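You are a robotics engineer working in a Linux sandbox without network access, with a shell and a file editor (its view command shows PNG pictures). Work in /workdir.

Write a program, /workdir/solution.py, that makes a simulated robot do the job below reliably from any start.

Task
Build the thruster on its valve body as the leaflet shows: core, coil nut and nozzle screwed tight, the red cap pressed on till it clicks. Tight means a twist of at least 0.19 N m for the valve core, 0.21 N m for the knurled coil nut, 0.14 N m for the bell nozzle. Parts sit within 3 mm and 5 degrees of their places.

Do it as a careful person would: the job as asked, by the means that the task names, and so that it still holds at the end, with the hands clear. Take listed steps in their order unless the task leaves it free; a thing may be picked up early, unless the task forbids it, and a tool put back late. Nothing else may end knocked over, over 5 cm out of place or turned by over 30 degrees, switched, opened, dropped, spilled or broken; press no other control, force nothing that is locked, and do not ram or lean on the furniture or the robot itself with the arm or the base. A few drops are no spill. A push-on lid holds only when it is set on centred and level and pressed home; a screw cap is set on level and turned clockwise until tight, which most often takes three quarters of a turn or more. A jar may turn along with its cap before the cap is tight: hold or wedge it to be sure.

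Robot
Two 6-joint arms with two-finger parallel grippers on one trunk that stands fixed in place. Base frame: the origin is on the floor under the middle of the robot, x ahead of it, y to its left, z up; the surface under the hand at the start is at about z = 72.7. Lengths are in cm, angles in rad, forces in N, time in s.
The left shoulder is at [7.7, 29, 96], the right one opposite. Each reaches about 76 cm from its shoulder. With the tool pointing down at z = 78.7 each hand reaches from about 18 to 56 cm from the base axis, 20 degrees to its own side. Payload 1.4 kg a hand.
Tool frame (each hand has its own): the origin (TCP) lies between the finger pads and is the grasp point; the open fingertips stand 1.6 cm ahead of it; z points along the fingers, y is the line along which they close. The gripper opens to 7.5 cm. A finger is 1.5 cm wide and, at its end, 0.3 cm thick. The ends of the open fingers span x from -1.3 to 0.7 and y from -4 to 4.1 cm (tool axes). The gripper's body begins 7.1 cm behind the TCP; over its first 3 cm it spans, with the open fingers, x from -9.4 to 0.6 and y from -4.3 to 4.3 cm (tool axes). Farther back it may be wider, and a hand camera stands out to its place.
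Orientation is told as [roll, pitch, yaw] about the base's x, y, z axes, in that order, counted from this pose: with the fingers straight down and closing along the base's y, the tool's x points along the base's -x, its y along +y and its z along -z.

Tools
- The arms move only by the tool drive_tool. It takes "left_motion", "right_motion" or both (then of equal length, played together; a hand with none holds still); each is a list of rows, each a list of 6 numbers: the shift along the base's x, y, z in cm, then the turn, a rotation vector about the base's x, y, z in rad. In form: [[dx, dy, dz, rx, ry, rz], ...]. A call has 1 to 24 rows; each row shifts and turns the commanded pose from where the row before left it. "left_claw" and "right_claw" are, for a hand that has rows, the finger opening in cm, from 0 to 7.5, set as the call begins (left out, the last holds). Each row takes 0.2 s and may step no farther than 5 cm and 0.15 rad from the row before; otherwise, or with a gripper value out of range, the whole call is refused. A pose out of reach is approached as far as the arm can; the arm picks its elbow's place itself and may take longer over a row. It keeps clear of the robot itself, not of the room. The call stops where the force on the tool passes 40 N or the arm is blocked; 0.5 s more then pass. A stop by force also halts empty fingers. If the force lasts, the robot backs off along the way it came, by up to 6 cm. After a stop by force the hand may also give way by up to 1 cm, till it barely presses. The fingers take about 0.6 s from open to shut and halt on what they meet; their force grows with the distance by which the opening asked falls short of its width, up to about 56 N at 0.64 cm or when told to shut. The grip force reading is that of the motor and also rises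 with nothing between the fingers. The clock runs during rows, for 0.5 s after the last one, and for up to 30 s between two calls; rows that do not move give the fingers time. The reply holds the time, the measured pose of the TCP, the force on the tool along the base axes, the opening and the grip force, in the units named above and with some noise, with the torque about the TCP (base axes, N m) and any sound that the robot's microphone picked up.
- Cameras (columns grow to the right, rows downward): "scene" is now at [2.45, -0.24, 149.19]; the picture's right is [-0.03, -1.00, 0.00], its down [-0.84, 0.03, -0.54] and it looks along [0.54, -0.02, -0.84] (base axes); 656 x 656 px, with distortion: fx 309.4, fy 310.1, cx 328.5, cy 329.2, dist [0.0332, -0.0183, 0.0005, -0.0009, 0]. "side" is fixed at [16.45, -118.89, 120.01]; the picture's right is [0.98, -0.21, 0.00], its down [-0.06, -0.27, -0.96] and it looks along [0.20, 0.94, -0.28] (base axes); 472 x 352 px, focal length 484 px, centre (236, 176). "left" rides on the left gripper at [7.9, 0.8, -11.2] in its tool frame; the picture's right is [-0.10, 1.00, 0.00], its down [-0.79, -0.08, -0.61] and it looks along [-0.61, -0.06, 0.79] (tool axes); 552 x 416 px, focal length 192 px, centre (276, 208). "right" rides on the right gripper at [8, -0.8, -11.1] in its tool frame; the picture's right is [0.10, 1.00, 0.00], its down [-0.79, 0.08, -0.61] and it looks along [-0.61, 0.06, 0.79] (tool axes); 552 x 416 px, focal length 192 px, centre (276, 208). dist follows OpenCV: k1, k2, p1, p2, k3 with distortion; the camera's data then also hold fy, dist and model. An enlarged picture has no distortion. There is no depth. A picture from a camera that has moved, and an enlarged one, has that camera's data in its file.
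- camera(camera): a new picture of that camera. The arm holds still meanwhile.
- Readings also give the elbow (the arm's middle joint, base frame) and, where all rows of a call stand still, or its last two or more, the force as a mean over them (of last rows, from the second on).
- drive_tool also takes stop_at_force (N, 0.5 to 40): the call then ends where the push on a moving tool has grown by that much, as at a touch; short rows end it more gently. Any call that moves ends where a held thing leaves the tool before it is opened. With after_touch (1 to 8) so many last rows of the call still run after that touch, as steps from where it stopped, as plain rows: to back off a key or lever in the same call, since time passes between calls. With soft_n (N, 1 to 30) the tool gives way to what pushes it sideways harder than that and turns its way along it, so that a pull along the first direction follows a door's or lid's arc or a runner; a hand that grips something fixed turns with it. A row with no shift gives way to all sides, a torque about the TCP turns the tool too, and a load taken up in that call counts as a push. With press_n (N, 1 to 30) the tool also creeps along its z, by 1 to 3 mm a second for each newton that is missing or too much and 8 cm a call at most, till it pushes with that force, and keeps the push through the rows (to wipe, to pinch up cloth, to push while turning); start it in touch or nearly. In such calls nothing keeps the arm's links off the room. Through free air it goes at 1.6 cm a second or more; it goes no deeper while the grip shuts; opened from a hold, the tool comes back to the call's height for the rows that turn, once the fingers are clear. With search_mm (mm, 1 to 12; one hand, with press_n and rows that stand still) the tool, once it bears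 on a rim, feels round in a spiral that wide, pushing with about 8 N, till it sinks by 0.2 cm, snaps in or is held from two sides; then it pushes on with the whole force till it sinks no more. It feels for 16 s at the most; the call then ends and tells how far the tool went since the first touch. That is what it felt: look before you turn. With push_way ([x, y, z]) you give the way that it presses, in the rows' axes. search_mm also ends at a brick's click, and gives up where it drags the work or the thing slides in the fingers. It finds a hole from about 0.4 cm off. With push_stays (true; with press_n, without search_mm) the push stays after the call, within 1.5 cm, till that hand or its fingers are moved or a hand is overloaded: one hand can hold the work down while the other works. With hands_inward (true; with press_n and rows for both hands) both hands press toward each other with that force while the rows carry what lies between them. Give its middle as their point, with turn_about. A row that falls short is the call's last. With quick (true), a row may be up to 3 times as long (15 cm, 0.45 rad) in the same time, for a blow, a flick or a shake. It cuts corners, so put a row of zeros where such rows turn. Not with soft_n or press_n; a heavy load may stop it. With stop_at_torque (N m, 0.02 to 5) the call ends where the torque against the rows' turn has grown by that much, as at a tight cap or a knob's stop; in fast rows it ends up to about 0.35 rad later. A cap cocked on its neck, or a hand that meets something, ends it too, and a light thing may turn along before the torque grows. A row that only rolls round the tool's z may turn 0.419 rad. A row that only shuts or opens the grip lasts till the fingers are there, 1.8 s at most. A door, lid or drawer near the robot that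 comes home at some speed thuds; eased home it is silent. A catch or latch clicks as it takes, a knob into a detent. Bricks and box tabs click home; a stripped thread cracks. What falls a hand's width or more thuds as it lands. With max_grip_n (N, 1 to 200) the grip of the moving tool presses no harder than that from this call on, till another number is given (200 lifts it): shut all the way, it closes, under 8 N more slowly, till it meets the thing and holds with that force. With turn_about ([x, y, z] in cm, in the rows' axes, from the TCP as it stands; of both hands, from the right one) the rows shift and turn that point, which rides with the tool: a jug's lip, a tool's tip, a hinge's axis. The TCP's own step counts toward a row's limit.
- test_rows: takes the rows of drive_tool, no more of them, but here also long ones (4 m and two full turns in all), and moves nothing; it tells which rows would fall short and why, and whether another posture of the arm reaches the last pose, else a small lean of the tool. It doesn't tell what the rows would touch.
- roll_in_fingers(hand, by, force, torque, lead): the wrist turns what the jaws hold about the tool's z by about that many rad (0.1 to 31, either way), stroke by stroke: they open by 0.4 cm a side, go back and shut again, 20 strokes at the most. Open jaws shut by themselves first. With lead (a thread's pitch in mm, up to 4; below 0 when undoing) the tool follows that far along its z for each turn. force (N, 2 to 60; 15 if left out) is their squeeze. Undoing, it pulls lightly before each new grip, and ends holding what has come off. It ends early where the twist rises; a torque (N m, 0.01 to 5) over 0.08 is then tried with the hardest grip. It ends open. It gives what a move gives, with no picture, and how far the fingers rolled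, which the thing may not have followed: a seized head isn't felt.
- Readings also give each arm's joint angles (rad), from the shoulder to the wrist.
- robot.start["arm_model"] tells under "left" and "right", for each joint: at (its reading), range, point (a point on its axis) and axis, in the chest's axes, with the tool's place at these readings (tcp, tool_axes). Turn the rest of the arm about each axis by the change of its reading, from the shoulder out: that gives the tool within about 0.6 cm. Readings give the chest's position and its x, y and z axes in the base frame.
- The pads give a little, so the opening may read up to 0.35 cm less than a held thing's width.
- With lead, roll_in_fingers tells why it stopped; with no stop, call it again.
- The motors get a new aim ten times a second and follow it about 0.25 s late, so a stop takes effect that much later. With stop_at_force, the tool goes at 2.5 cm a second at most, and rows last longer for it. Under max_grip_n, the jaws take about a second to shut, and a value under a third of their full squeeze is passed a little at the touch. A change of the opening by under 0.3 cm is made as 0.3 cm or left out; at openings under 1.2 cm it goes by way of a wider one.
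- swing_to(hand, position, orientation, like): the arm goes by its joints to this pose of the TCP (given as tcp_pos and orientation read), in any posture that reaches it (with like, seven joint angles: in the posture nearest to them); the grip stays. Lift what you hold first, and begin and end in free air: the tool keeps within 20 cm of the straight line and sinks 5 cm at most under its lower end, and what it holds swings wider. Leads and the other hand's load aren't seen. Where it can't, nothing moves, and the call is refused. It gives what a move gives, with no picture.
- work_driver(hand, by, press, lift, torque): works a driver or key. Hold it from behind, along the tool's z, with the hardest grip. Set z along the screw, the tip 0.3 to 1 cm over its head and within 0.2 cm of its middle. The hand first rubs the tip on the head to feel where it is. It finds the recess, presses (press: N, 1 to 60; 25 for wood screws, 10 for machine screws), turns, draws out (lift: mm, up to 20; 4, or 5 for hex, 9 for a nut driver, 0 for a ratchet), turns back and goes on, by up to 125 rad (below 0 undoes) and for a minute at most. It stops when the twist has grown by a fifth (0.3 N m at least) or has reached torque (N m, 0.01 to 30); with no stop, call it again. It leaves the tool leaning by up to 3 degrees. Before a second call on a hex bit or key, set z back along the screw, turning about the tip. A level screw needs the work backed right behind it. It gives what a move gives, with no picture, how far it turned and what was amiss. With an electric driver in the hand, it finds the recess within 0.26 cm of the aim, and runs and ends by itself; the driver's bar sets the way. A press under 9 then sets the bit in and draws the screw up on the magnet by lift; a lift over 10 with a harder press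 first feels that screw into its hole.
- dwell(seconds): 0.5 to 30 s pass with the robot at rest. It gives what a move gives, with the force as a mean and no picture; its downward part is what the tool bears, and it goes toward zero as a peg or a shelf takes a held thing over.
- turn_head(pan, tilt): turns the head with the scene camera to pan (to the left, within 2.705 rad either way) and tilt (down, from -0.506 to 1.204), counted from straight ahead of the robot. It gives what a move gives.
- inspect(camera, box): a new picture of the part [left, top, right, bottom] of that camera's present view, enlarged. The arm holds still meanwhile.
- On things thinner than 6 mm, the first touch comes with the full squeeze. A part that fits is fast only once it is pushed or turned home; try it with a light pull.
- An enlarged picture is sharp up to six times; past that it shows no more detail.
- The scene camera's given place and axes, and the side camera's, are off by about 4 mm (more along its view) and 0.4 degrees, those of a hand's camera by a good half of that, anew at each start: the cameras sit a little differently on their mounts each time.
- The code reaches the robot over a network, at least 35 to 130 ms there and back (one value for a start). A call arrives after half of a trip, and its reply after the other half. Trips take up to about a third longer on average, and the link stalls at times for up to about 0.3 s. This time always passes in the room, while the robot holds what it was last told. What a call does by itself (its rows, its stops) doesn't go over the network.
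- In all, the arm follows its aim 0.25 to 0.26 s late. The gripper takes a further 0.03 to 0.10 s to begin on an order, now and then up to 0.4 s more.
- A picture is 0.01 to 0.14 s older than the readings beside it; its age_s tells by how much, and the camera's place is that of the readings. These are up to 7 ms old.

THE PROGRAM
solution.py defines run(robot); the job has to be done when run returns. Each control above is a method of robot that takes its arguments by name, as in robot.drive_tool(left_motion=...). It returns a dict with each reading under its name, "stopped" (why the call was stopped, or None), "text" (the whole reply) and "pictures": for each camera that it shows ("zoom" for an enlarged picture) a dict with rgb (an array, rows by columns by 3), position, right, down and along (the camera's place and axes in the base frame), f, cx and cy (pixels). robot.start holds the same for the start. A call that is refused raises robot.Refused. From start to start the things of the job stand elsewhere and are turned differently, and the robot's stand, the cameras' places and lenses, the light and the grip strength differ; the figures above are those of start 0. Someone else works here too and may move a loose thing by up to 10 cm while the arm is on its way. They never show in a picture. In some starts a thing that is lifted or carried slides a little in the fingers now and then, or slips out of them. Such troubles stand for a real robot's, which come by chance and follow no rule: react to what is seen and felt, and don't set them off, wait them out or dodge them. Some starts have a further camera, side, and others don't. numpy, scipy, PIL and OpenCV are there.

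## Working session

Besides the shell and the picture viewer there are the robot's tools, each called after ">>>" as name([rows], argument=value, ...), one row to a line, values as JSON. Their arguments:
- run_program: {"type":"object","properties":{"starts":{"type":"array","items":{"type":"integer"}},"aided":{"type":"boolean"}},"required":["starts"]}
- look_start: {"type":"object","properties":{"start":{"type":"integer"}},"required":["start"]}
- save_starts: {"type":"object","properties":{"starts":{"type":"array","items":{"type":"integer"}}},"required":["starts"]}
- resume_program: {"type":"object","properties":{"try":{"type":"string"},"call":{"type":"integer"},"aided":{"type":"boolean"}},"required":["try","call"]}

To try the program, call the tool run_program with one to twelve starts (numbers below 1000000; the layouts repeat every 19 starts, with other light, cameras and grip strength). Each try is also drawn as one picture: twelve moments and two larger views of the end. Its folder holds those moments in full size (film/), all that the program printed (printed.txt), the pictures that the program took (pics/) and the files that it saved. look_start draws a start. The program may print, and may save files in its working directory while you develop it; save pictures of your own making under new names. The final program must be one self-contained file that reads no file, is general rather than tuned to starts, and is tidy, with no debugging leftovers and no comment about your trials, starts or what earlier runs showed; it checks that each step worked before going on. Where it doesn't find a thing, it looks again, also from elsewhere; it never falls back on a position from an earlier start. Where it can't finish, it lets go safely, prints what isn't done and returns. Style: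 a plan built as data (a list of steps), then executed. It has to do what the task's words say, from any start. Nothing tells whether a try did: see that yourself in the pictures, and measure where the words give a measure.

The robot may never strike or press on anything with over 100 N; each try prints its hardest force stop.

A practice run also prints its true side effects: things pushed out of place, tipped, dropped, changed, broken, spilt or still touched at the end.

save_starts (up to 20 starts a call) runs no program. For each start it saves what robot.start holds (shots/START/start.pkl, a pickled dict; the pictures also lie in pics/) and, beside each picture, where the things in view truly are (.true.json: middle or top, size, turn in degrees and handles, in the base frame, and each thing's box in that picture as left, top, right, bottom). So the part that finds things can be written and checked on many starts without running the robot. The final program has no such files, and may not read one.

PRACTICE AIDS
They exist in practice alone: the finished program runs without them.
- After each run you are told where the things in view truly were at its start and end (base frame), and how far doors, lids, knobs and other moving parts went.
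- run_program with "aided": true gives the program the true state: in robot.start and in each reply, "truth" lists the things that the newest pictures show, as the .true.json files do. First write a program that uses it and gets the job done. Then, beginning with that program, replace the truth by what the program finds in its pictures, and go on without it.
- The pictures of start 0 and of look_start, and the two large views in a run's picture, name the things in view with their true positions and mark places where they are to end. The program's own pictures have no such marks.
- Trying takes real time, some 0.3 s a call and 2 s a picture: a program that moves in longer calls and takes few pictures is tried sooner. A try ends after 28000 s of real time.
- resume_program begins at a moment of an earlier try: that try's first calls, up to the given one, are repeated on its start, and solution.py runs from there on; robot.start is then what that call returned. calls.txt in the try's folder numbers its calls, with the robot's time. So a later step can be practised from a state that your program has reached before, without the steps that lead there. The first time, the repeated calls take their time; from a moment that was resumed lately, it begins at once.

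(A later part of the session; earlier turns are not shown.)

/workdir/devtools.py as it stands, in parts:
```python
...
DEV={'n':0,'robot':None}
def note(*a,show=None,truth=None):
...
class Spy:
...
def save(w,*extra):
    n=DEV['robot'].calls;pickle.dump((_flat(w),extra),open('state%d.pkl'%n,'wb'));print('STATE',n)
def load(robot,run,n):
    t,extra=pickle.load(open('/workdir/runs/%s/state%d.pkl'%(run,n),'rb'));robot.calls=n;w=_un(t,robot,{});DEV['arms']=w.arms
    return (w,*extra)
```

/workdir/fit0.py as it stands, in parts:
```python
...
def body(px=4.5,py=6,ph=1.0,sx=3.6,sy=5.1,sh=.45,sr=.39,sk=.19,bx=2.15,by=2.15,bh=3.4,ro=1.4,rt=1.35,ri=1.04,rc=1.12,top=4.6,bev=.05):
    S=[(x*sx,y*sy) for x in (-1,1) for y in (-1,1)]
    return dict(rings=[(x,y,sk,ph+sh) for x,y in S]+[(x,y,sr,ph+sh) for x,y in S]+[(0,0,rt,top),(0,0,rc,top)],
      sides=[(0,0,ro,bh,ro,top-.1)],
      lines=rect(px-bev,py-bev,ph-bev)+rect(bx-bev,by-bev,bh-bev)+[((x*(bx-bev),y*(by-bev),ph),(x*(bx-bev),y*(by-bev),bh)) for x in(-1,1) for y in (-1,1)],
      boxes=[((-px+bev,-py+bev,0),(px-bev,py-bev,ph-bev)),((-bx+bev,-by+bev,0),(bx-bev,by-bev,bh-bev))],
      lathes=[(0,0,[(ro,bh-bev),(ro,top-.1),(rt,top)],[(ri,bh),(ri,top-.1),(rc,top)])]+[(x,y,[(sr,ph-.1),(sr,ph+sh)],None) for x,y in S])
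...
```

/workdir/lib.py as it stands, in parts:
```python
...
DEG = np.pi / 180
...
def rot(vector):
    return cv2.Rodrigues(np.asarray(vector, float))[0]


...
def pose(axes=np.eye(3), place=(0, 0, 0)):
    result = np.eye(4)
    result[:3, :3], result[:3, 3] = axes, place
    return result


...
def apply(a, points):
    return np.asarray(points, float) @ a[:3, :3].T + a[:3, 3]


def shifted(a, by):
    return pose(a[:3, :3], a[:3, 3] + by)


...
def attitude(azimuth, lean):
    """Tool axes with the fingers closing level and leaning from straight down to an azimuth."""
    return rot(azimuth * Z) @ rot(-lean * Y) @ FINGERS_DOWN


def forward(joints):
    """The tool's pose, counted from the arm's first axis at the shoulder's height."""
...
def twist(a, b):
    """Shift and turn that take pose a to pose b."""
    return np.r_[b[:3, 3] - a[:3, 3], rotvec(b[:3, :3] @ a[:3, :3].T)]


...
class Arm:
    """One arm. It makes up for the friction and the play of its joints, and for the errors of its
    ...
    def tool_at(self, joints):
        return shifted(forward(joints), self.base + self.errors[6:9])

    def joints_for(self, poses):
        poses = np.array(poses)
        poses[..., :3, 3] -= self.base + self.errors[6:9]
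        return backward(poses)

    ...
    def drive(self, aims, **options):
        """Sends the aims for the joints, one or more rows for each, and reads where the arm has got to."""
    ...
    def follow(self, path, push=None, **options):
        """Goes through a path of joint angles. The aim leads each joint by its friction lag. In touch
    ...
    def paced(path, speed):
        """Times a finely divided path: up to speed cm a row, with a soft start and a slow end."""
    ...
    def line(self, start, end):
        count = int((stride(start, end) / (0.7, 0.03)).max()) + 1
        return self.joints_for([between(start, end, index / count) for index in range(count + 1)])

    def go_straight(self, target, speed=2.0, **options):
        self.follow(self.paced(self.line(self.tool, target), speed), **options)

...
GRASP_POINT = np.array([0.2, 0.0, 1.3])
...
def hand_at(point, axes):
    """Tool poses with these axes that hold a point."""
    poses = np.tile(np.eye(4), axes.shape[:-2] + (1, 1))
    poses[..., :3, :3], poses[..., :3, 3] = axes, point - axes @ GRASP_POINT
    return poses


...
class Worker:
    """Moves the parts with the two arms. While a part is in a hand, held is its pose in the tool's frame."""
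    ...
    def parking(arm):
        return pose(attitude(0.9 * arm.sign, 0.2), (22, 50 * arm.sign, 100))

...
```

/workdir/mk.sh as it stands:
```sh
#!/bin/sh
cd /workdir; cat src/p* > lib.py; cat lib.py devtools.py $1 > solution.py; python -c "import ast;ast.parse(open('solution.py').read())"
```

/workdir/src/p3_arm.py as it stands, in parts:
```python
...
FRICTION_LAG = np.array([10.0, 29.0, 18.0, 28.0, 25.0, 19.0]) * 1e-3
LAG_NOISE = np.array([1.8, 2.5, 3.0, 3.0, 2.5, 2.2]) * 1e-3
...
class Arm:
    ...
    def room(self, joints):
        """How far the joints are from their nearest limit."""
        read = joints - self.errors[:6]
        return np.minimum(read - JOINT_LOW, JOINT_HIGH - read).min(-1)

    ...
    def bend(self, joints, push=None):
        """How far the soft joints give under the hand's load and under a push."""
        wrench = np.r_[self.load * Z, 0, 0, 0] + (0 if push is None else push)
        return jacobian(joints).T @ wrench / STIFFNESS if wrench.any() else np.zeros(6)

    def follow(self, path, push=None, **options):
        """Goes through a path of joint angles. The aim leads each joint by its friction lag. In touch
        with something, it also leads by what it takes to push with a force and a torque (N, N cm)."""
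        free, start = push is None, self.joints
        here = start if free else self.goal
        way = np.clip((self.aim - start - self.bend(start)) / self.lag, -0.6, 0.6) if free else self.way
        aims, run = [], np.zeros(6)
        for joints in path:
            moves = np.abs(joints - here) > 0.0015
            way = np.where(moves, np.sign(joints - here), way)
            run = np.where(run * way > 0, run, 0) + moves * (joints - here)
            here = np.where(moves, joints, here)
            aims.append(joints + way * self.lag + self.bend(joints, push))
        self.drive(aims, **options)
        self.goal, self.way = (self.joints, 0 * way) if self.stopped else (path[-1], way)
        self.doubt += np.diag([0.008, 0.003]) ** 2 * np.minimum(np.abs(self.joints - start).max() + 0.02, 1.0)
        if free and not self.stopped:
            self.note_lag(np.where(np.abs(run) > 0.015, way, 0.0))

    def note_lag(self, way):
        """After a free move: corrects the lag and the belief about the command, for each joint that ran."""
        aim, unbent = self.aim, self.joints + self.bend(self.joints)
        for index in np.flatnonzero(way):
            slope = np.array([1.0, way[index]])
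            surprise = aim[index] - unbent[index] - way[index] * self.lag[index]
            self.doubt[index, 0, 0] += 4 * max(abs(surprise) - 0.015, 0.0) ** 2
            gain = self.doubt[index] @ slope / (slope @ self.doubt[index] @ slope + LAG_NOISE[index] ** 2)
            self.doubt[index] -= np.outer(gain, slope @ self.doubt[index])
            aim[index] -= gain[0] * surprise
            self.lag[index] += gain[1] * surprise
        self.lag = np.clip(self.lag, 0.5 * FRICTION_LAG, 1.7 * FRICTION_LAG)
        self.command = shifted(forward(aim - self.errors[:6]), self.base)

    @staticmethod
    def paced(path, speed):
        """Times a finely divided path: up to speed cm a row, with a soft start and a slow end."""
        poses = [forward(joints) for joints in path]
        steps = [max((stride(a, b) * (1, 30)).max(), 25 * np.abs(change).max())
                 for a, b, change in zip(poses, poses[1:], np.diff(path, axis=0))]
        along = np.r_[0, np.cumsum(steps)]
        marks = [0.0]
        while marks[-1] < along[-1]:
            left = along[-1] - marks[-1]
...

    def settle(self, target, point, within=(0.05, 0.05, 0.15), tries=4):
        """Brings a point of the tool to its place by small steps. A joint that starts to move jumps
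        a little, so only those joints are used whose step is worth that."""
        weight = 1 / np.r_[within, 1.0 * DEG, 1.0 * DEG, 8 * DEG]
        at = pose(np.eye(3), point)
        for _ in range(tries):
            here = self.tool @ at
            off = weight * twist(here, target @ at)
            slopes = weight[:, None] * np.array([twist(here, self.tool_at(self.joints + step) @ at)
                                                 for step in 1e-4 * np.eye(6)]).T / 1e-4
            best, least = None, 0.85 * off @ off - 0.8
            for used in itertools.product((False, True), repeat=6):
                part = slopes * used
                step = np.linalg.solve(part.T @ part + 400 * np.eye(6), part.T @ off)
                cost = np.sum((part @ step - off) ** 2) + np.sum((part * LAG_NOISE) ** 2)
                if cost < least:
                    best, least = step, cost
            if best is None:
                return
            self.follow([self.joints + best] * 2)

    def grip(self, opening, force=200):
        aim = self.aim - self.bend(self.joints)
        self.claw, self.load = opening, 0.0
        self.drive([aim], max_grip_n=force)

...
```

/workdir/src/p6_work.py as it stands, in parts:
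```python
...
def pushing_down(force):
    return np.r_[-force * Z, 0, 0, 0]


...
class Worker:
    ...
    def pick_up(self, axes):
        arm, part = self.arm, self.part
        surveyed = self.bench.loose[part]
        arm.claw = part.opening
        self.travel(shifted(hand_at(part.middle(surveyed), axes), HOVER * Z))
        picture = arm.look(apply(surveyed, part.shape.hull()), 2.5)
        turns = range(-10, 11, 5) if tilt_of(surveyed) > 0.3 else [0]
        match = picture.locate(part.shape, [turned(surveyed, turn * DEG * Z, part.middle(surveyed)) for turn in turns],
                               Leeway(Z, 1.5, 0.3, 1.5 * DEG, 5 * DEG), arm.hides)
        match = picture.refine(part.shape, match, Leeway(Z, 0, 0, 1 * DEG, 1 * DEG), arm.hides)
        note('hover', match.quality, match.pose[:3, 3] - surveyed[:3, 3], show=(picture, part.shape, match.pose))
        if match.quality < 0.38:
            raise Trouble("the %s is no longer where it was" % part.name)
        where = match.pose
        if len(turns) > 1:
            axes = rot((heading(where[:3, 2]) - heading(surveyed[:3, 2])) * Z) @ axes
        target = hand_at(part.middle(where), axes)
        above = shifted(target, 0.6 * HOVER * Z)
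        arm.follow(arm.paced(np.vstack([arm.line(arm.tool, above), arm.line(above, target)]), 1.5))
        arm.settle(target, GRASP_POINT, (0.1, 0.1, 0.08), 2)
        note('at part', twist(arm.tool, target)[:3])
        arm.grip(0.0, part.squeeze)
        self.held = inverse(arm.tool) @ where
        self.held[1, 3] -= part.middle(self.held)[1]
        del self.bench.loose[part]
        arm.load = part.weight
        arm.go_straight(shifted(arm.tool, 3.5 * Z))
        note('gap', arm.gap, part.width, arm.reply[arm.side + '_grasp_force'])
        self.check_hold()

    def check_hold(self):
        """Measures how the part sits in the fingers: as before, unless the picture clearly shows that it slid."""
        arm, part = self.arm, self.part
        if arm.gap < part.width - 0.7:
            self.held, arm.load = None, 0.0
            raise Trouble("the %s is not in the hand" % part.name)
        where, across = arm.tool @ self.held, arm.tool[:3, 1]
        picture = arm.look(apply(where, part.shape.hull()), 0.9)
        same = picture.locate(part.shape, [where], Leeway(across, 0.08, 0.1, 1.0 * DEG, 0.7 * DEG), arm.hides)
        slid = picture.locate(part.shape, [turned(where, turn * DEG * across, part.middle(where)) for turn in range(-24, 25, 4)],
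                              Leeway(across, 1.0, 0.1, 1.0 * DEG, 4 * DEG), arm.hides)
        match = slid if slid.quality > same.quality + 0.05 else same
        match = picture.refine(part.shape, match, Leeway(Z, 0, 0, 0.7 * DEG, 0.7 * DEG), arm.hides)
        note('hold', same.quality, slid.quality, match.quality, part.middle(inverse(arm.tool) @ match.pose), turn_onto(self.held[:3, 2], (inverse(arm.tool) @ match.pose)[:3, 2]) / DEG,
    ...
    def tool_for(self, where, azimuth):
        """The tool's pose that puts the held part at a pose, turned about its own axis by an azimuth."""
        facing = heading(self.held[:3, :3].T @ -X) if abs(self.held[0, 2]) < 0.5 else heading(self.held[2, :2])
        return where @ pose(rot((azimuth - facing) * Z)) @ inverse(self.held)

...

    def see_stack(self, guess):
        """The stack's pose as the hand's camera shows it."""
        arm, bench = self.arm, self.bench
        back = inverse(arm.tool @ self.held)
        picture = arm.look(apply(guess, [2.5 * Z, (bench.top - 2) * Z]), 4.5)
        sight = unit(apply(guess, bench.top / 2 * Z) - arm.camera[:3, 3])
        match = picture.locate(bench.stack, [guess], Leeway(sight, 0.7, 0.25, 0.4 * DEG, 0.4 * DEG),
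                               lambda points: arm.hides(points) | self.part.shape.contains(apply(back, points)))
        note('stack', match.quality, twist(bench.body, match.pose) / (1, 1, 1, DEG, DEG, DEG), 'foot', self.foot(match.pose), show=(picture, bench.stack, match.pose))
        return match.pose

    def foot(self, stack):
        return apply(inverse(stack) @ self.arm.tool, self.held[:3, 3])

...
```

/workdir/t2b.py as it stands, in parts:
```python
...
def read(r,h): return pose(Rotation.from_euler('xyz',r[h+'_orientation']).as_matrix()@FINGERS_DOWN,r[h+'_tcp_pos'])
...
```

```bash
cd /workdir && cat dv.py sv.py an4.py t7.py t9.py t10.py; ls runs; nproc; free -g
```

```text
from lib import *
import pickle, time, sys
from mont import mont
def draw(pic,items,s=1,crop=None):
    im=cv2.resize(pic.rgb,None,fx=s,fy=s,interpolation=cv2.INTER_CUBIC).copy()
    allp=[]
    for k,(shape,where,*cov) in enumerate(items):
        _,px,_=pic.outline(shape,where,*cov);allp.append(px)
        col=[(255,0,255),(0,255,0),(255,128,0),(0,255,255)][k%4]
        for u,v in px*s: cv2.circle(im,(int((u-.5)*16),int((v-.5)*16)),14,col,-1,cv2.LINE_AA,4)
    if crop is not None:
        p=np.vstack(allp);lo=np.maximum((p.min(0)-crop)*s,0).astype(int);hi=((p.max(0)+crop)*s).astype(int)
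        im=im[lo[1]:hi[1],lo[0]:hi[0]]
    return im
import json,glob
from PIL import Image
def getpic(run,n):
    d=glob.glob('runs/'+run)[0];r=pickle.load(open(f'{d}/s{n:02d}.pkl','rb'))
    j=dict(rgb=cv2.imdecode(r['png'],1),f=r['f'],cx=r['c'][0],cy=r['c'][1],right=X,down=Y,along=Z,position=[0,0,0])
    return Picture(j,r['pose']),r
def hider(r):
    side,tool,gap=min(r['tools'],key=lambda t:np.linalg.norm(t[1][:3,3]-r['pose'][:3,3]))
    class A: pass
    a=A();a.tool=tool;a.gap=gap
    return lambda p: Arm.hides(a,p),tool
def bright(pic,g=.55):
    pic.rgb=(255*(pic.rgb/255.)**g).astype(np.uint8);return pic
import sys,cv2,glob
from mont import mont
d=glob.glob('runs/'+sys.argv[1])[0];sc=float(sys.argv[2]);cols=int(sys.argv[3])
ims=[]
for n in sys.argv[4:]:
    f=f'{d}/s{int(n):02d}.jpg' if not n.startswith('p') else glob.glob(f'{d}/pics/{int(n[1:]):03d}_*.png')[0]
    im=cv2.imread(f)[...,::-1].copy();cv2.putText(im,n,(5,25),0,.9,(255,255,0),2);ims.append(im)
mont(ims,'v/a.png',cols,sc)
from dv import *
np.set_printoptions(suppress=True,precision=0,linewidth=220,floatmode='fixed')
def recs(*runs):
    out={}
    for run in runs:
        f=open(f'runs/{run}/drives.pkl','rb')
        while True:
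            try: r=pickle.load(f);out[r[0]]=r
            except EOFError: break
    return [out[k] for k in sorted(out)]
def rp(r,s): return pose(Rotation.from_euler('xyz',r[s+'_orientation']).as_matrix()@FINGERS_DOWN,r[s+'_tcp_pos'])
def trace(runs,start):
    cmd={s:rp(start,s) for s in('left','right')};base={'left':np.array([6,30,96.]),'right':np.array([6,-30,96.])}
    q={s:backward(shifted(cmd[s],-base[s])) for s in cmd}
    for n,k,r,loads in recs(*runs):
        s='left' if 'left_motion' in k else 'right';aims=[backward(shifted(cmd[s],-base[s]))]
        for row in k[s+'_motion']:
            cmd[s]=pose(rot(row[3:])@cmd[s][:3,:3],cmd[s][:3,3]+row[:3]);aims.append(backward(shifted(cmd[s],-base[s])))
        q2=backward(shifted(rp(r,s),-base[s]))
        if r['stopped']: cmd[s]=rp(r,s)
        yield dict(n=n,s=s,aims=np.array(aims),q0=q[s],q=q2,k=k,r=r,load=dict(loads).get(s,0))
        q[s]=q2
def startof(run):
    return pickle.load(open('shots/%s/start.pkl'%run,'rb'))
if __name__=='__main__':
    import os;print(os.listdir('shots'))
    for d in trace(['018_start5','019_start5'],startof('5')):
        if int(sys.argv[1])<=d['n']<=int(sys.argv[2]):
            f=lambda v:' '.join('%4.0f'%x for x in v*1e3)
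            print(d['n'],d['s'][0],'%2d'%(len(d['aims'])-1),'daim',f(d['aims'][-1]-d['aims'][0]),'| dq',f(d['q']-d['q0']),'| lag',f(d['aims'][-1]-d['q']),'S' if d['r']['stopped'] else '')
from dv import *
import glob
np.set_printoptions(suppress=True,precision=2,linewidth=200)
NAMES={'filter':'filter','valve core':'core','coil':'solenoid','shield':'shield','coil nut':'nut','nozzle':'bell','cap':'cap'}
ims=[]
for f in sorted(glob.glob('runs/*/survey.pkl')):
    if len(sys.argv)>1 and not any(f'start{a}/' in f for a in sys.argv[1:]): continue
    scene,shots,truth=pickle.load(open(f,'rb'));it=iter(shots)
    class R:
        start={'pictures':{'scene':scene}}
        def inspect(s,**k): return {'pictures':{'zoom':next(it)}}
    b=Bench(R());t=time.time()
    try:b.find_fixtures()
    except Trouble as e: print(f,e);continue
    t1=time.time();b.survey();t2=time.time()
    lf=[t for t in truth if 'leaflet' in t['name'] and t['centre'][1]>-30]
    print(f[5:16],'body',b.body[:2,3],round(heading(b.body[:3,0])/DEG,1),'leaf',apply(b.leaflet,[9,0,0])[:2]-lf[0]['centre'][:2] if lf else None,round(heading(b.leaflet[:3,0])/DEG-90-lf[0]['yaw'],1) if lf else None,np.array(b.qualities),round(b.left_edge),f'{t1-t:.1f}s {t2-t1:.1f}s')
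    s='   '
    for p in PARTS:
        m=b.scores[p];tr=[t for t in truth if NAMES[p.name] in t['name']]
        s+=f'{p.name[:4]} {m.quality:.2f} '
        if m.pose is not None and tr:
            e=apply(m.pose,[0,0,p.height/2])-tr[0]['centre'];s+=f'({e[0]:.1f},{e[1]:.1f},{e[2]:.1f}) '+(f't{tilt_of(m.pose)/DEG:.0f}/{tr[0]["tilt"]} ' if p in(CORE,NOZZLE) or tilt_of(m.pose)>.2 else '')
    print(s)
    for z in shots[2:4]:
        P=Picture(z);back=inverse(P.pose)
        ims.append(draw(P,[(BODY,back@b.body),(LEAFLET,back@b.leaflet)]+[(p.shape,back@w) for p,w in b.loose.items()]))
mont(ims[:6],'v/a.png',3,.8)
from dv import *
import glob,json
np.set_printoptions(suppress=True,precision=2,linewidth=200)
start=pickle.load(open(sorted(glob.glob('shots/*/start.pkl'))[0],'rb'))
class R0: start=start
ORDER=[FILTER,CORE,COIL,SHIELD,NUT,NOZZLE,CAP]
for f in sorted(glob.glob('runs/*/survey.pkl')):
    if len(sys.argv)>1 and not any(f'start{a}/' in f for a in sys.argv[1:]): continue
    scene,shots,truth=pickle.load(open(f,'rb'));it=iter(shots)
    class R:
        start={'pictures':{'scene':scene}}
        def inspect(s,**k): return {'pictures':{'zoom':next(it)}}
    b=Bench(R());b.find_fixtures();b.survey()
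    arms=[Arm(R0,h) for h in('left','right')]
    s=f[9:16]+f' {b.body[:2,3].round()}'
    t=time.time()
    for p in ORDER:
        try:
            for k in range(2):
                g=choose_grasp(b,arms,p)
                s+=f' |{p.name[-4:]} {g.arm.side[0]} {g.cost:.1f} {np.degrees(np.arctan2(-g.axes[2,0],-g.axes[2,2])):.0f}'
                if g.lay is None:break
                s+=f' via {g.lay[:2,3].round()} t{tilt_of(g.lay)/DEG:.0f}';b.loose[p]=g.lay
        except Trouble as e: s+=f' |{p.name} FAIL'
        b.loose.pop(p,None);b.mounted[p]=p.seat
    print(s,f'{time.time()-t:.1f}s')
from dv import *
S=turned_shape([(1.1,0),(1.1,.2),(1.40,.201),(1.46,.26),(1.46,1.27),(1.40,1.35)],[(0.65,0),(0.65,1.35)],[(1.1,0),(1.46,.26),(1.40,1.35),(0.65,1.35)])
ims=[]
for n in (21,22,23):
    pic,r=getpic('017_start5',n);h,tool=hider(r)
    m=pic.locate(S,[r['where']],Leeway(unit(r['where'][:3,3]-pic.pose[:3,3]),.4,.6,1*DEG,1*DEG),h)
    m=pic.locate(S,[m.pose],Leeway(unit(r['where'][:3,3]-pic.pose[:3,3]),.05,.6,1*DEG,1*DEG),h)
    print(m.quality,NUT.middle(inverse(tool)@m.pose))
    ims.append(draw(bright(pic,.45),[(S,inverse(pic.pose)@m.pose)],3 if n==21 else 2,12))
mont(ims,'v/a.png',3,1)
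002_start0
003_start0
003_start1
003_start10
003_start11
003_start2
003_start3
003_start4
003_start5
003_start6
003_start7
003_start8
003_start9
004_start12
004_start13
004_start14
004_start15
004_start16
004_start17
004_start18
005_start0
006_start0
006_start6
007_start0
008_start13
008_start14
008_start2
008_start5
009_start14
009_start5
010_start5
011_start19
011_start20
011_start21
011_start22
011_start23
011_start24
011_start25
011_start26
011_start27
011_start28
012_start1
013_start1
014_start1
015_start1
016_start1
017_start1
017_start5
018_start2
018_start5
019_start5
020_start5
021_start5
2
               total        used        free      shared  buff/cache   available
Mem:               3           0           3           0           0           3
Swap:              0           0           0
```

```bash
cd /workdir && cat > e10.py <<'EOF'
def run(robot):
    robot=Spy(robot);a=Arm(robot,'left');DEV['arms']=[a]
    T=hand_at(np.array([48,4,93.]),attitude(-30*DEG,40*DEG))
    a.follow(a.paced(np.linspace(a.joints,a.joints_for(shifted(T,6*Z)),20),4));a.go_straight(T)
    f=lambda v:' '.join('%5.1f'%x for x in v*1e3)
    rng=np.random.default_rng(0);q0=a.joints_for(T)
    L=np.array([9,29,19,25,19,16])*1e-3
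    def trial(name,env,signs,n=8,hold=1):
        E=[];P=[]
        for k in range(n):
            t=q0+rng.uniform(-.008,.008,6)
            aims=[t+signs*L*e*(-1)**i for i,e in enumerate(env) for _ in range(hold)]+[t]
            a.drive(aims);E.append(a.joints-t);P.append(twist(a.tool_at(t),a.tool)[:3])
        print('%-14s'%name,'mean',f(np.mean(E,0)),'sd',f(np.std(E,0)),'xyz sd mm',np.std(P,0)*10,a.stopped)
    one=np.ones(6);alt=np.array([1,1,-1,1,1,1])
    trial('1.8-.9 x12',np.linspace(1.8,.9,12),one)
    trial('2.4-1 x12',np.linspace(2.4,1,12),one)
    trial('2.4-1 x12 alt',np.linspace(2.4,1,12),alt)
    trial('3-1 x22',np.linspace(3,1,22),one)
    trial('2-1 x22 alt',np.linspace(2,1,22),alt)
    trial('1.6-.9 x10 h2',np.linspace(1.6,.9,10),one,hold=2)
    trial('2.4-1 x6',np.linspace(2.4,1,6),one)
    E=[];P=[]
    for k in range(10):
        t=q0+rng.uniform(-.008,.008,6);s=np.array([1,1,-1,-1,1,1])
        a.drive([t-s*(L+.012)]*3+[t+s*L]*3);E.append(a.joints-t);P.append(twist(a.tool_at(t),a.tool)[:3])
    print('%-14s'%'backlash','mean',f(np.mean(E,0)),'sd',f(np.std(E,0)),'xyz sd mm',np.std(P,0)*10)
EOF
./mk.sh e10.py
```

```text
(no output)
```

>>> run_program(starts=[5,7], aided=true)

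```text
start 5: the program ran to its end; ended at 428 s after 111 calls; force stops 0; side effects: none; picture: runs/022_start5/film.png
truly, at the start (base frame, cm): sintered gas filter middle [25.1, 12.6, 74.0], turned -83.0 degrees; solenoid coil middle [54.4, 24.8, 74.1], turned 119.0 degrees; coil shield middle [54.2, -30.0, 73.6], turned 93.0 degrees; valve core middle [40.9, -18.4, 74.8], turned 116.0 degrees; knurled coil nut middle [30.2, 0.1, 73.4], turned -103.0 degrees; bell nozzle middle [48.3, -7.2, 74.3], turned 123.0 degrees; nozzle dust cap middle [42.9, 45.5, 73.5], turned 14.0 degrees; mirror segment middle [39.0, -57.0, 73.5], turned -96.0 degrees; mirror segment middle [47.5, -57.0, 73.5], turned -76.0 degrees; mirror segment middle [39.0, -66.0, 73.5], turned -70.0 degrees; mirror segment middle [47.5, -66.0, 73.5], turned -87.0 degrees; leaflet middle [71.5, 12.9, 86.0], turned -89.0 degrees
truly, at the end (base frame, cm): sintered gas filter middle [25.1, 12.6, 74.0], turned -83.0 degrees; solenoid coil middle [54.4, 24.8, 74.1], turned 119.0 degrees; coil shield middle [54.2, -30.0, 73.6], turned 93.0 degrees; valve core middle [40.9, -18.4, 74.8], turned 116.0 degrees; knurled coil nut middle [30.2, 0.1, 73.4], turned -103.0 degrees; bell nozzle middle [48.3, -7.2, 74.3], turned 123.0 degrees; nozzle dust cap middle [42.9, 45.5, 73.5], turned 14.0 degrees; leaflet middle [71.5, 12.9, 86.0], turned -89.0 degrees; mirror segment middle [39.0, -57.0, 73.5], turned -96.0 degrees; mirror segment middle [47.5, -57.0, 73.5], turned -76.0 degrees; mirror segment middle [39.0, -66.0, 73.5], turned -70.0 degrees; mirror segment middle [47.5, -66.0, 73.5], turned -87.0 degrees
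1.8-.9 x12     mean  -2.6  -3.8   7.9  -4.3   0.4  -2.0 sd   2.0   1.5   2.1   2.6   1.6   2.4 xyz sd mm [0.81 0.98 1.17] None
2.4-1 x12      mean  -3.0  -5.9  11.6  -7.8   2.7   0.8 sd   2.3   1.6   2.2   2.0   1.5   2.0 xyz sd mm [0.62 1.05 1.2 ] None
2.4-1 x12 alt  mean  -0.3  -1.1  11.3  -9.4   2.4  -1.9 sd   2.8   2.2   1.8   1.9   2.6   2.6 xyz sd mm [0.8  1.26 1.17] None
3-1 x22        mean  -1.0  -9.7  11.7 -13.2  -4.2  -7.9 sd   1.4   2.0   3.9   4.6   1.5   1.6 xyz sd mm [0.48 0.54 1.31] None
2-1 x22 alt    mean   1.4  -4.7  18.5 -15.6  -2.2  -8.3 sd   3.4   6.9   6.4   7.2   3.7   4.1 xyz sd mm [1.19 1.75 1.88] None
1.6-.9 x10 h2  mean  -0.3  -1.1  16.4 -15.7  -0.5  -4.4 sd   2.7   2.8   2.7   3.5   2.7   1.7 xyz sd mm [0.92 1.35 1.07] None
2.4-1 x6       mean   1.9  -1.5  23.7 -15.0   0.7  -5.3 sd   2.2   2.1   3.1   2.4   3.4   2.3 xyz sd mm [1.1  0.78 1.04] None
backlash       mean   6.1  -3.2  18.0 -18.3   1.2  -2.6 sd   2.4   2.3   2.4   2.1   1.8   1.9 xyz sd mm [0.8  1.24 0.96]

start 7: the program ran to its end; ended at 429 s after 111 calls; force stops 0; side effects: none; picture: runs/022_start7/film.png
truly, at the start (base frame, cm): sintered gas filter middle [39.5, 24.7, 74.0], turned -126.0 degrees; solenoid coil middle [29.1, 38.8, 74.1], turned 141.0 degrees; coil shield middle [40.3, -6.0, 73.6], turned -38.0 degrees; valve core middle [34.1, 12.1, 74.8], turned -31.0 degrees; knurled coil nut middle [61.9, -13.1, 73.4], turned 171.0 degrees; bell nozzle middle [47.4, -5.5, 74.3], turned 156.0 degrees; nozzle dust cap middle [46.9, 16.5, 73.5], turned -30.0 degrees; leaflet middle [69.2, 20.2, 86.0], turned -92.0 degrees
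truly, at the end (base frame, cm): sintered gas filter middle [39.5, 24.7, 74.0], turned -126.0 degrees; solenoid coil middle [29.1, 38.8, 74.1], turned 141.0 degrees; coil shield middle [40.3, -6.0, 73.6], turned -38.0 degrees; valve core middle [34.1, 12.1, 74.8], turned -31.0 degrees; knurled coil nut middle [61.9, -13.1, 73.4], turned 171.0 degrees; bell nozzle middle [47.4, -5.5, 74.3], turned 156.0 degrees; nozzle dust cap middle [46.9, 16.5, 73.5], turned -30.0 degrees; leaflet middle [69.2, 20.2, 86.0], turned -92.0 degrees
1.8-.9 x12     mean  -2.1  -3.7   6.2  -1.8   1.0  -0.6 sd   2.0   3.5   5.2   1.7   2.9   2.4 xyz sd mm [1.22 1.17 2.22] None
2.4-1 x12      mean  -2.0  -4.4  12.0  -3.9   3.0   0.3 sd   2.2   3.9   4.2   2.7   1.5   2.4 xyz sd mm [0.83 0.83 1.27] None
2.4-1 x12 alt  mean  -1.5  -0.2   9.7  -5.0   3.5   1.2 sd   2.6   2.2   2.3   2.5   3.8   3.4 xyz sd mm [1.29 0.97 1.05] None
3-1 x22        mean  -1.1  -6.0  11.3  -5.5  -3.3  -6.6 sd   2.5   2.7   3.4   3.2   1.9   1.8 xyz sd mm [0.88 1.39 1.68] None
2-1 x22 alt    mean   0.9  -3.9  15.7 -11.9   1.2  -8.3 sd   3.4   8.4   6.1   6.4   3.2   5.4 xyz sd mm [1.29 1.71 3.08] None
1.6-.9 x10 h2  mean  -0.3   0.9  13.6 -13.3   0.6  -5.3 sd   3.0   2.4   3.6   4.0   2.3   2.1 xyz sd mm [0.8  1.26 1.24] None
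2.4-1 x6       mean   0.8  -3.0  20.5 -11.5   2.6  -3.5 sd   3.3   2.8   5.1   2.2   2.6   3.5 xyz sd mm [1.17 1.42 1.25] None
backlash       mean   4.3  -0.5  14.3 -16.6   1.9  -1.7 sd   3.0   4.3   7.0   5.8   2.2   3.0 xyz sd mm [1.28 0.99 1.57]
```

```bash
cd /workdir && python - <<'EOF'
import re
s=open('src/p3_arm.py').read()
old=s[s.index("        if free and not self.stopped:\n            self.note_lag"):s.index("    @staticmethod\n    def paced")]
new='''        if free and not self.stopped:
            self.note_lag(run)

    def note_lag(self, run):
        """After a free move: corrects the lag and the belief about the command, for each joint that ran."""
        aim, unbent = self.aim, self.joints + self.bend(self.joints)
        for index in np.flatnonzero(np.abs(run) > 0.003):
            way = np.sign(run[index])
            slope, noise = np.array([1.0, way]), LAG_NOISE[index] * (1.0 if abs(run[index]) > 0.012 else 1.3)
            surprise = aim[index] - unbent[index] - way * self.lag[index]
            self.doubt[index, 0, 0] += 2 * max(abs(surprise) - 2 * noise, 0.0) ** 2
            gain = self.doubt[index] @ slope / (slope @ self.doubt[index] @ slope + noise ** 2)
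            self.doubt[index] -= np.outer(gain, slope @ self.doubt[index])
            aim[index] -= gain[0] * surprise
            self.lag[index] += gain[1] * surprise
        self.lag = np.clip(self.lag, 0.5 * FRICTION_LAG, 1.7 * FRICTION_LAG)
        self.command = shifted(forward(aim - self.errors[:6]), self.base)

'''
s=s.replace(old,new)
old=s[s.index("    def settle("):s.index("    def grip(")]
new='''    def nudge(self, target, point, within):
        """Takes a point of the tool a small step to its place. A joint that starts to move jumps a little,
        most so when it turns back, so only those joints are used whose step is worth that."""
        weight = 1 / np.r_[within, 1.0 * DEG, 1.0 * DEG, 8 * DEG]
        at = pose(place=point)
        here = self.tool @ at
        off = weight * twist(here, target @ at)
        slopes = weight[:, None] * np.array([twist(here, self.tool_at(self.joints + step) @ at)
                                             for step in 1e-4 * np.eye(6)]).T / 1e-4
        best, least = None, 0.9 * off @ off - 0.5
        for used in itertools.product((False, True), repeat=6):
            part = slopes * used
            step = np.linalg.solve(part.T @ part + 400 * np.eye(6), part.T @ off)
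            scatter = LAG_NOISE * np.where(step * self.way > 0, 1.0, 1.5)
            cost = np.sum((part @ step - off) ** 2) + np.sum((part * scatter) ** 2)
            if cost < least:
                best, least = step, cost
        if best is not None:
            self.follow([self.joints + best] * 2)
        return best is not None

    def settle(self, target, point, within=(0.05, 0.05, 0.15), tries=4):
        for _ in range(tries):
            if not self.nudge(target, point, within):
                return

'''
s=s.replace(old,new)
open('src/p3_arm.py','w').write(s)
EOF
cat > e11.py <<'EOF'
def run(robot):
    robot=Spy(robot);a=Arm(robot,'left');DEV['arms']=[a]
    rng=np.random.default_rng(int(robot.start['left_tcp_pos'][0]*100))
    b=Arm(robot,'right');b.follow(b.paced(np.linspace(b.joints,b.joints_for(Worker.parking(b)),20),4.6))
    res={}
    for k in range(36):
        while True:
            P=np.array([rng.uniform(42,50),rng.uniform(-4,10),rng.uniform(86,92)]);az=rng.uniform(-70,10)*DEG
            T=hand_at(P,attitude(az,40*DEG))
            if min(a.room(a.joints_for(T)),a.room(a.joints_for(shifted(T,4*Z))))>.15: break
        mode=k%3
        a.follow(a.paced(np.linspace(a.joints,a.joints_for(shifted(T,(-3,3,8))),20),4.6));a.go_straight(shifted(T,2.2*Z),4)
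        E=[]
        def err(h): E.append(rot(-az*Z)@(apply(a.tool,GRASP_POINT)-P-h*Z))
        err(2.2)
        for h in (1.5,1.0,.5,0,-.5):
            t=shifted(T,h*Z)
            if mode==0: a.go_straight(t,1.0)
            elif mode==1: a.nudge(t,GRASP_POINT,(.05,.05,.12))
            else:
                a.nudge(t,GRASP_POINT,(.05,.05,.12));a.settle(t,GRASP_POINT,(.05,.05,.4),2)
            err(h)
        res.setdefault(mode,[]).append(E)
    for m,E in res.items():
        E=np.array(E)*10;print('mode',m)
        for i,n in enumerate('rtz'): print('  ',n,'rms',np.sqrt((E[:,:,i]**2).mean(0)),'max',np.abs(E[:,:,i]).max(0),'mean',E[:,:,i].mean(0))
    print(a.lag*1e3)
EOF
./mk.sh e11.py
```

```text
(no output)
```

>>> run_program(starts=[5,7], aided=true)

```text
start 5: the program ran to its end; ended at 400 s after 301 calls; force stops 0; side effects: none; picture: runs/023_start5/film.png
truly, at the start (base frame, cm): sintered gas filter middle [25.1, 12.6, 74.0], turned -83.0 degrees; solenoid coil middle [54.4, 24.8, 74.1], turned 119.0 degrees; coil shield middle [54.2, -30.0, 73.6], turned 93.0 degrees; valve core middle [40.9, -18.4, 74.8], turned 116.0 degrees; knurled coil nut middle [30.2, 0.1, 73.4], turned -103.0 degrees; bell nozzle middle [48.3, -7.2, 74.3], turned 123.0 degrees; nozzle dust cap middle [42.9, 45.5, 73.5], turned 14.0 degrees; mirror segment middle [39.0, -57.0, 73.5], turned -96.0 degrees; mirror segment middle [47.5, -57.0, 73.5], turned -76.0 degrees; mirror segment middle [39.0, -66.0, 73.5], turned -70.0 degrees; mirror segment middle [47.5, -66.0, 73.5], turned -87.0 degrees; leaflet middle [71.5, 12.9, 86.0], turned -89.0 degrees
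truly, at the end (base frame, cm): sintered gas filter middle [25.1, 12.6, 74.0], turned -83.0 degrees; solenoid coil middle [54.4, 24.8, 74.1], turned 119.0 degrees; coil shield middle [54.2, -30.0, 73.6], turned 93.0 degrees; valve core middle [40.9, -18.4, 74.8], turned 116.0 degrees; knurled coil nut middle [30.2, 0.1, 73.4], turned -103.0 degrees; bell nozzle middle [48.3, -7.2, 74.3], turned 123.0 degrees; nozzle dust cap middle [42.9, 45.5, 73.5], turned 14.0 degrees; leaflet middle [71.5, 12.9, 86.0], turned -89.0 degrees; mirror segment middle [39.0, -57.0, 73.5], turned -96.0 degrees; mirror segment middle [39.0, -66.0, 73.5], turned -70.0 degrees; mirror segment middle [47.5, -57.0, 73.5], turned -76.0 degrees; mirror segment middle [47.5, -66.0, 73.5], turned -87.0 degrees
mode 0
   r rms [1.86 1.77 1.34 0.83 0.75 0.47] max [3.88 4.43 3.08 1.86 1.73 0.95] mean [-1.16 -0.82  0.64  0.15  0.06 -0.03]
   t rms [0.99 0.65 0.74 0.59 0.5  0.49] max [1.77 1.25 1.38 1.25 1.07 1.  ] mean [ 0.16 -0.06 -0.24 -0.2  -0.02 -0.11]
   z rms [3.73 2.28 1.79 0.67 1.1  1.37] max [9.84 5.35 4.13 1.7  3.25 3.32] mean [-2.73 -0.63  1.05  0.18  0.3   0.17]
mode 1
   r rms [2.1  1.05 0.82 0.62 0.9  0.66] max [3.52 2.06 1.79 1.06 2.06 1.33] mean [-1.68  0.28  0.28  0.13  0.43  0.24]
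   t rms [1.25 0.79 0.86 0.71 0.34 0.42] max [2.76 2.3  1.77 1.61 0.73 0.74] mean [ 0.54 -0.09  0.   -0.19 -0.01 -0.21]
   z rms [3.91 1.49 2.11 1.41 2.24 1.52] max [8.09 3.04 4.83 2.22 4.05 2.21] mean [-2.61  0.51  0.48  0.02  0.62  0.42]
mode 2
   r rms [1.7  0.39 0.49 0.36 0.86 0.42] max [3.3  0.78 1.17 0.89 2.26 0.75] mean [-1.33  0.16  0.22  0.01  0.19  0.12]
   t rms [1.07 0.2  0.29 0.18 0.48 0.36] max [2.05 0.37 0.75 0.34 1.32 0.68] mean [ 0.24  0.03  0.11 -0.11 -0.12 -0.05]
   z rms [2.75 1.95 2.61 2.58 1.74 1.13] max [7.16 4.71 6.51 7.1  3.52 1.66] mean [-1.19  0.3   0.24  1.7   0.97  0.44]
[ 9.01 33.06 21.6  25.32 20.   19.75]

start 7: the program ran to its end; ended at 401 s after 300 calls; force stops 0; side effects: none; picture: runs/023_start7/film.png
truly, at the start (base frame, cm): sintered gas filter middle [39.5, 24.7, 74.0], turned -126.0 degrees; solenoid coil middle [29.1, 38.8, 74.1], turned 141.0 degrees; coil shield middle [40.3, -6.0, 73.6], turned -38.0 degrees; valve core middle [34.1, 12.1, 74.8], turned -31.0 degrees; knurled coil nut middle [61.9, -13.1, 73.4], turned 171.0 degrees; bell nozzle middle [47.4, -5.5, 74.3], turned 156.0 degrees; nozzle dust cap middle [46.9, 16.5, 73.5], turned -30.0 degrees; leaflet middle [69.2, 20.2, 86.0], turned -92.0 degrees
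truly, at the end (base frame, cm): sintered gas filter middle [39.5, 24.7, 74.0], turned -126.0 degrees; solenoid coil middle [29.1, 38.8, 74.1], turned 141.0 degrees; coil shield middle [40.3, -6.0, 73.6], turned -38.0 degrees; valve core middle [34.1, 12.1, 74.8], turned -31.0 degrees; knurled coil nut middle [61.9, -13.1, 73.4], turned 171.0 degrees; bell nozzle middle [47.4, -5.5, 74.3], turned 156.0 degrees; nozzle dust cap middle [46.9, 16.5, 73.5], turned -30.0 degrees; leaflet middle [69.2, 20.2, 86.0], turned -92.0 degrees; mirror segment middle [39.0, -57.0, 73.5], turned -96.0 degrees; mirror segment middle [39.0, -66.0, 73.5], turned -70.0 degrees; mirror segment middle [47.5, -57.0, 73.5], turned -76.0 degrees; mirror segment middle [47.5, -66.0, 73.5], turned -87.0 degrees
mode 0
   r rms [1.44 1.51 0.75 0.57 0.79 0.56] max [3.62 4.03 1.4  1.54 1.67 0.96] mean [-0.71 -0.48  0.31  0.12  0.11 -0.19]
   t rms [1.05 0.82 0.69 0.57 0.77 0.58] max [1.71 1.54 1.08 1.2  2.04 1.08] mean [ 0.03 -0.21 -0.03 -0.06 -0.41 -0.43]
   z rms [1.9  1.89 1.22 0.84 1.15 0.97] max [3.82 4.95 2.16 1.45 3.05 2.19] mean [-0.69 -0.56  0.76  0.61  0.25  0.04]
mode 1
   r rms [1.49 1.2  0.87 0.58 0.59 0.41] max [3.44 2.13 1.81 1.24 1.37 0.8 ] mean [-0.97  0.75  0.57  0.32  0.3   0.15]
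   t rms [0.92 0.61 0.44 0.23 0.42 0.48] max [2.38 1.45 0.95 0.41 0.84 0.92] mean [-0.39  0.18  0.09  0.04 -0.1  -0.04]
   z rms [3.11 1.52 1.28 1.97 1.46 1.65] max [8.77 3.32 2.02 4.   2.73 3.2 ] mean [-1.75  0.73  0.18  0.83  0.74  0.93]
mode 2
   r rms [1.29 0.77 0.42 0.33 0.42 0.58] max [2.58 2.31 0.91 0.78 0.8  1.17] mean [-0.9  -0.1   0.14  0.07  0.04  0.11]
   t rms [1.19 0.24 0.21 0.17 0.29 0.41] max [2.48 0.55 0.34 0.33 0.73 1.02] mean [ 0.14 -0.05  0.   -0.08 -0.06  0.07]
   z rms [3.03 1.66 1.43 2.33 2.7  3.01] max [6.38 3.28 2.51 6.86 6.42 7.07] mean [-2.   -0.63  0.22  1.36  1.91  1.01]
[10.6  29.96 20.72 21.88 22.6  18.74]
```

```bash
cd /workdir && python - <<'EOF'
s=open('src/p6_work.py').read()
old=s[s.index("        self.check_hold()\n        stack = self.see_stack(bench.body)"):s.index("    def see_stack(")]
new='''        self.check_hold()
        stack = self.see_stack(bench.body)
        self.line_up(stack, azimuth, entry)
        return stack, azimuth

    def line_up(self, line, azimuth, level):
        """Comes down a line to a level by short steps, each of which makes up for the errors of the last."""
        for height in level + np.array([1.3, 0.85, 0.4, 0.0]):
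            target = self.tool_for(line @ pose(place=height * Z), azimuth)
            self.arm.nudge(target, self.held[:3, 3], (0.05, 0.05, 0.12))
            note('step', height, rot(-azimuth * Z) @ self.foot(line))
        self.arm.settle(target, self.held[:3, 3], (0.06, 0.06, 0.2), 2)
        note('settled', rot(-azimuth * Z) @ self.foot(line))

'''
s=s.replace(old,new)
open('src/p6_work.py','w').write(s)
EOF
cat > e12.py <<'EOF'
def run(robot):
    robot=Spy(robot);w,st,az=load(robot,'019_start5',557);a=w.arm;p=w.part
    DEV['ctx']=lambda:dict(part=w.part.name,mounted={p.name:h for p,h in w.bench.mounted.items()},body=w.bench.body,truth=dict(robot.truth))
    print(w.bench.mounted.values(),w.bench.top,az/DEG,w.foot(st),w.held)
    a.go_straight(shifted(a.tool,1.8*Z));w.check_hold();st=w.see_stack(st)
    w.line_up(st,az,w.bench.top+.3)
    note('t',truth=(w,p));print(w.bench.body[:3,3])
    F=lambda:rot(-az*Z)@w.foot(st)
    for level in (16.9,16.6,16.4):
        a.follow(a.paced(a.line(a.tool_at(a.goal),w.tool_for(st@pose(place=level*Z),az)),.5),pushing_down(.5))
        note('lower',level,F(),a.reply[a.side+'_ft_force'],truth=(w,p))
    h=w.held.copy();w.check_hold();w.see_stack(st);w.held=h
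    save(w,st,az)
    for f in (3,6,10,15,20,25,30):
        a.follow([a.goal]*3,pushing_down(f))
        note('push',f,F(),a.reply[a.side+'_ft_force'],a.stopped,truth=(w,p))
        if a.stopped: break
    print(a.reply['text'])
    w.check_hold();w.see_stack(st)
EOF
./mk.sh e12.py
```

```text
(no output)
```

>>> resume_program(try="019_start5", call=306, aided=true)

```text
start 5: the program crashed; ended at 448 s after 1 calls; force stops 0; side effects: th nut is still touched; picture: runs/024_start5/film.png
truly, at the start (base frame, cm): sintered gas filter middle [25.1, 12.6, 74.0], turned -83.0 degrees; solenoid coil middle [54.4, 24.8, 74.1], turned 119.0 degrees; coil shield middle [54.2, -30.0, 73.6], turned 93.0 degrees; valve core middle [40.9, -18.4, 74.8], turned 116.0 degrees; knurled coil nut middle [30.2, 0.1, 73.4], turned -103.0 degrees; bell nozzle middle [48.3, -7.2, 74.3], turned 123.0 degrees; nozzle dust cap middle [42.9, 45.5, 73.5], turned 14.0 degrees; mirror segment middle [39.0, -57.0, 73.5], turned -96.0 degrees; mirror segment middle [47.5, -57.0, 73.5], turned -76.0 degrees; mirror segment middle [39.0, -66.0, 73.5], turned -70.0 degrees; mirror segment middle [47.5, -66.0, 73.5], turned -87.0 degrees; leaflet middle [71.5, 12.9, 86.0], turned -89.0 degrees
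truly, at the end (base frame, cm): solenoid coil middle [52.0, 3.9, 80.8], turned 48.0 degrees; coil shield middle [52.0, 4.0, 81.6], turned 105.0 degrees; valve core middle [52.0, 4.0, 80.7], turned -130.0 degrees; knurled coil nut middle [51.7, 4.2, 86.0], turned 14.0 degrees; bell nozzle middle [48.3, -7.2, 74.3], turned 123.0 degrees; nozzle dust cap middle [42.9, 45.5, 73.5], turned 14.0 degrees; leaflet middle [71.5, 12.9, 86.0], turned -89.0 degrees; mirror segment middle [39.0, -57.0, 73.5], turned -96.0 degrees; mirror segment middle [39.0, -66.0, 73.5], turned -70.0 degrees; mirror segment middle [47.5, -57.0, 73.5], turned -76.0 degrees; mirror segment middle [47.5, -66.0, 73.5], turned -87.0 degrees
dict_values([3.4, 3.45, 6.72, 7.97, 9.88, 11.4]) 16.9 330.0 [-0.01  0.02 17.34] [[-0.62 -0.61 -0.5   0.78]
 [-0.69  0.72 -0.02  0.09]
 [ 0.37  0.33 -0.87  2.09]
 [ 0.    0.    0.    1.  ]]
Traceback (most recent call last):
  File "solution.py", line 1358, in run
    a.go_straight(shifted(a.tool,1.8*Z));w.check_hold();st=w.see_stack(st)
                                         ~~~~~~~~~~~~^^
  File "solution.py", line 1128, in check_hold
    raise Trouble("the %s is not in the hand" % part.name)
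<run_path>.Trouble: the cap is not in the hand
```

>>> resume_program(try="019_start5", call=557, aided=true)

```text
start 5: the program ran to its end; ended at 979 s after 32 calls; force stops 0; side effects: th nozzle is still touched; th cap is still touched; picture: runs/025_start5/film.png
truly, at the start (base frame, cm): sintered gas filter middle [25.1, 12.6, 74.0], turned -83.0 degrees; solenoid coil middle [54.4, 24.8, 74.1], turned 119.0 degrees; coil shield middle [54.2, -30.0, 73.6], turned 93.0 degrees; valve core middle [40.9, -18.4, 74.8], turned 116.0 degrees; knurled coil nut middle [30.2, 0.1, 73.4], turned -103.0 degrees; bell nozzle middle [48.3, -7.2, 74.3], turned 123.0 degrees; nozzle dust cap middle [42.9, 45.5, 73.5], turned 14.0 degrees; mirror segment middle [39.0, -57.0, 73.5], turned -96.0 degrees; mirror segment middle [47.5, -57.0, 73.5], turned -76.0 degrees; mirror segment middle [39.0, -66.0, 73.5], turned -70.0 degrees; mirror segment middle [47.5, -66.0, 73.5], turned -87.0 degrees; leaflet middle [71.5, 12.9, 86.0], turned -89.0 degrees
truly, at the end (base frame, cm): solenoid coil middle [52.0, 4.0, 80.8], turned -77.0 degrees; coil shield middle [52.0, 4.0, 81.6], turned 21.0 degrees; valve core middle [52.0, 4.0, 80.7], turned -130.0 degrees; knurled coil nut middle [52.0, 4.0, 83.2], turned 13.0 degrees; bell nozzle middle [52.0, 4.0, 86.9], turned -154.0 degrees; nozzle dust cap middle [52.3, 4.6, 90.3], turned -56.0 degrees; leaflet middle [71.5, 12.9, 86.0], turned -89.0 degrees; mirror segment middle [39.0, -57.0, 73.5], turned -96.0 degrees; mirror segment middle [39.0, -66.0, 73.5], turned -70.0 degrees; mirror segment middle [47.5, -57.0, 73.5], turned -76.0 degrees; mirror segment middle [47.5, -66.0, 73.5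], turned -87.0 degrees
]
562@962 step 18.05 [-0.06 0.02 17.97]
563@963 step 17.60 [-0.10 0.02 17.77]
564@964 step 17.20 [-0.05 0.02 17.20]
564@964 settled [-0.05 0.02 17.20]
565@964 t T [52.0, 4.1, 90.9] y-63.0 t2
[51.79  3.53 72.7 ]
567@966 lower 16.90 [-0.15 0.45 16.81] [3.00 -1.20 1.00] T [52.1, 4.6, 90.4] y-57.0 t1
569@967 lower 16.60 [-0.12 0.46 16.81] [2.90 -1.50 2.20] T [52.2, 4.6, 90.5] y-56.0 t1
571@968 lower 16.40 [-0.03 0.46 16.80] [2.60 -1.30 3.20] T [52.2, 4.5, 90.5] y-56.0 t2
572@968 hold 0.59 0.60 0.59 [0.35 0.07 1.27] [0.01 -0.56 0.01] <03>
573@968 stack 0.65 [0.06 -0.05 0.02 -0.22 -0.48 -0.00] foot [0.39 0.42 16.84] <04>
STATE 573
575@970 push 3 [-0.02 0.45 16.78] [3.50 -1.50 2.20] T [52.2, 4.5, 90.5] y-56.0 t2
577@971 push 6 [-0.01 0.46 16.73] [2.70 -1.90 6.00] T [52.3, 4.5, 90.4] y-56.0 t0
579@972 push 10 [-0.09 0.45 16.45] [3.10 -0.60 9.00] T [52.2, 4.5, 90.4] y-56.0 t1
581@974 push 15 [-0.26 0.44 16.13] [4.00 -0.60 10.90] T [52.2, 4.5, 90.3] y-56.0 t3
583@975 push 20 [-0.40 0.43 15.85] [3.40 -1.20 13.90] T [52.2, 4.6, 90.3] y-56.0 t5
585@976 push 25 [-0.52 0.42 15.64] [2.50 -0.50 16.50] T [52.2, 4.6, 90.3] y-56.0 t5
587@978 push 30 [-0.15 0.40 16.07] [0.10 0.00 5.90] stopped in row 3 (left hand): the arm was blocked (hand on something outside); the commanded pose is now the measured one T [52.3, 4.6, 90.3] y-56.0 t6
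time_s: 978.2
left_tcp_pos: [51.73, 3.99, 92.14]
left_orientation: [-0.113, -0.607, -0.37]
left_ft_force: [0.1, 0.0, 5.9]
left_mean force: [3.77, -0.52, 21.13]
left_torque: [0.0, 0.12, -0.01]
left_finger_gap: 4.55
left_grasp_force: 16.9
left_joint angles: [0.496, 0.618, 0.0, 1.321, 0.586, 1.529, 0.103]
left_elbow: [21.21, 21.8, 117.5]
right_tcp_pos: [22.08, -49.69, 100.71]
right_orientation: [-0.012, -0.223, -0.89]
right_ft_force: [-0.3, 0.6, 0.4]
right_mean force: [0.05, 0.37, 0.0]
right_torque: [-0.03, 0.02, 0.01]
right_finger_gap: 5.58
right_grasp_force: 0.0
right_joint angles: [-0.878, -0.103, 0.0, 1.799, 1.22, 1.587, 0.012]
right_elbow: [5.59, -29.5, 122.29]
left joints allow a turn about the tool's z of: [2.094, -1.92]
chest position: [-0.01, 0.01, 96.0]
chest axes: [[1.0, 0.0, 0.0001], [0.0, 1.0, 0.0], [-0.0001, 0.0, 1.0]]
head pan, tilt: [0.175, 0.956]
stops so far: 1
stopped in row 3 (left hand): the arm was blocked (hand on something outside); the commanded pose is now the measured one
588@978 hold 0.28 0.34 0.34 [0.13 0.03 1.14] [0.40 -1.76 -0.20] <05>
589@978 stack 0.65 [-0.21 0.01 -0.29 -0.17 -0.31 -0.16] foot [0.58 0.28 16.65] <06>
```

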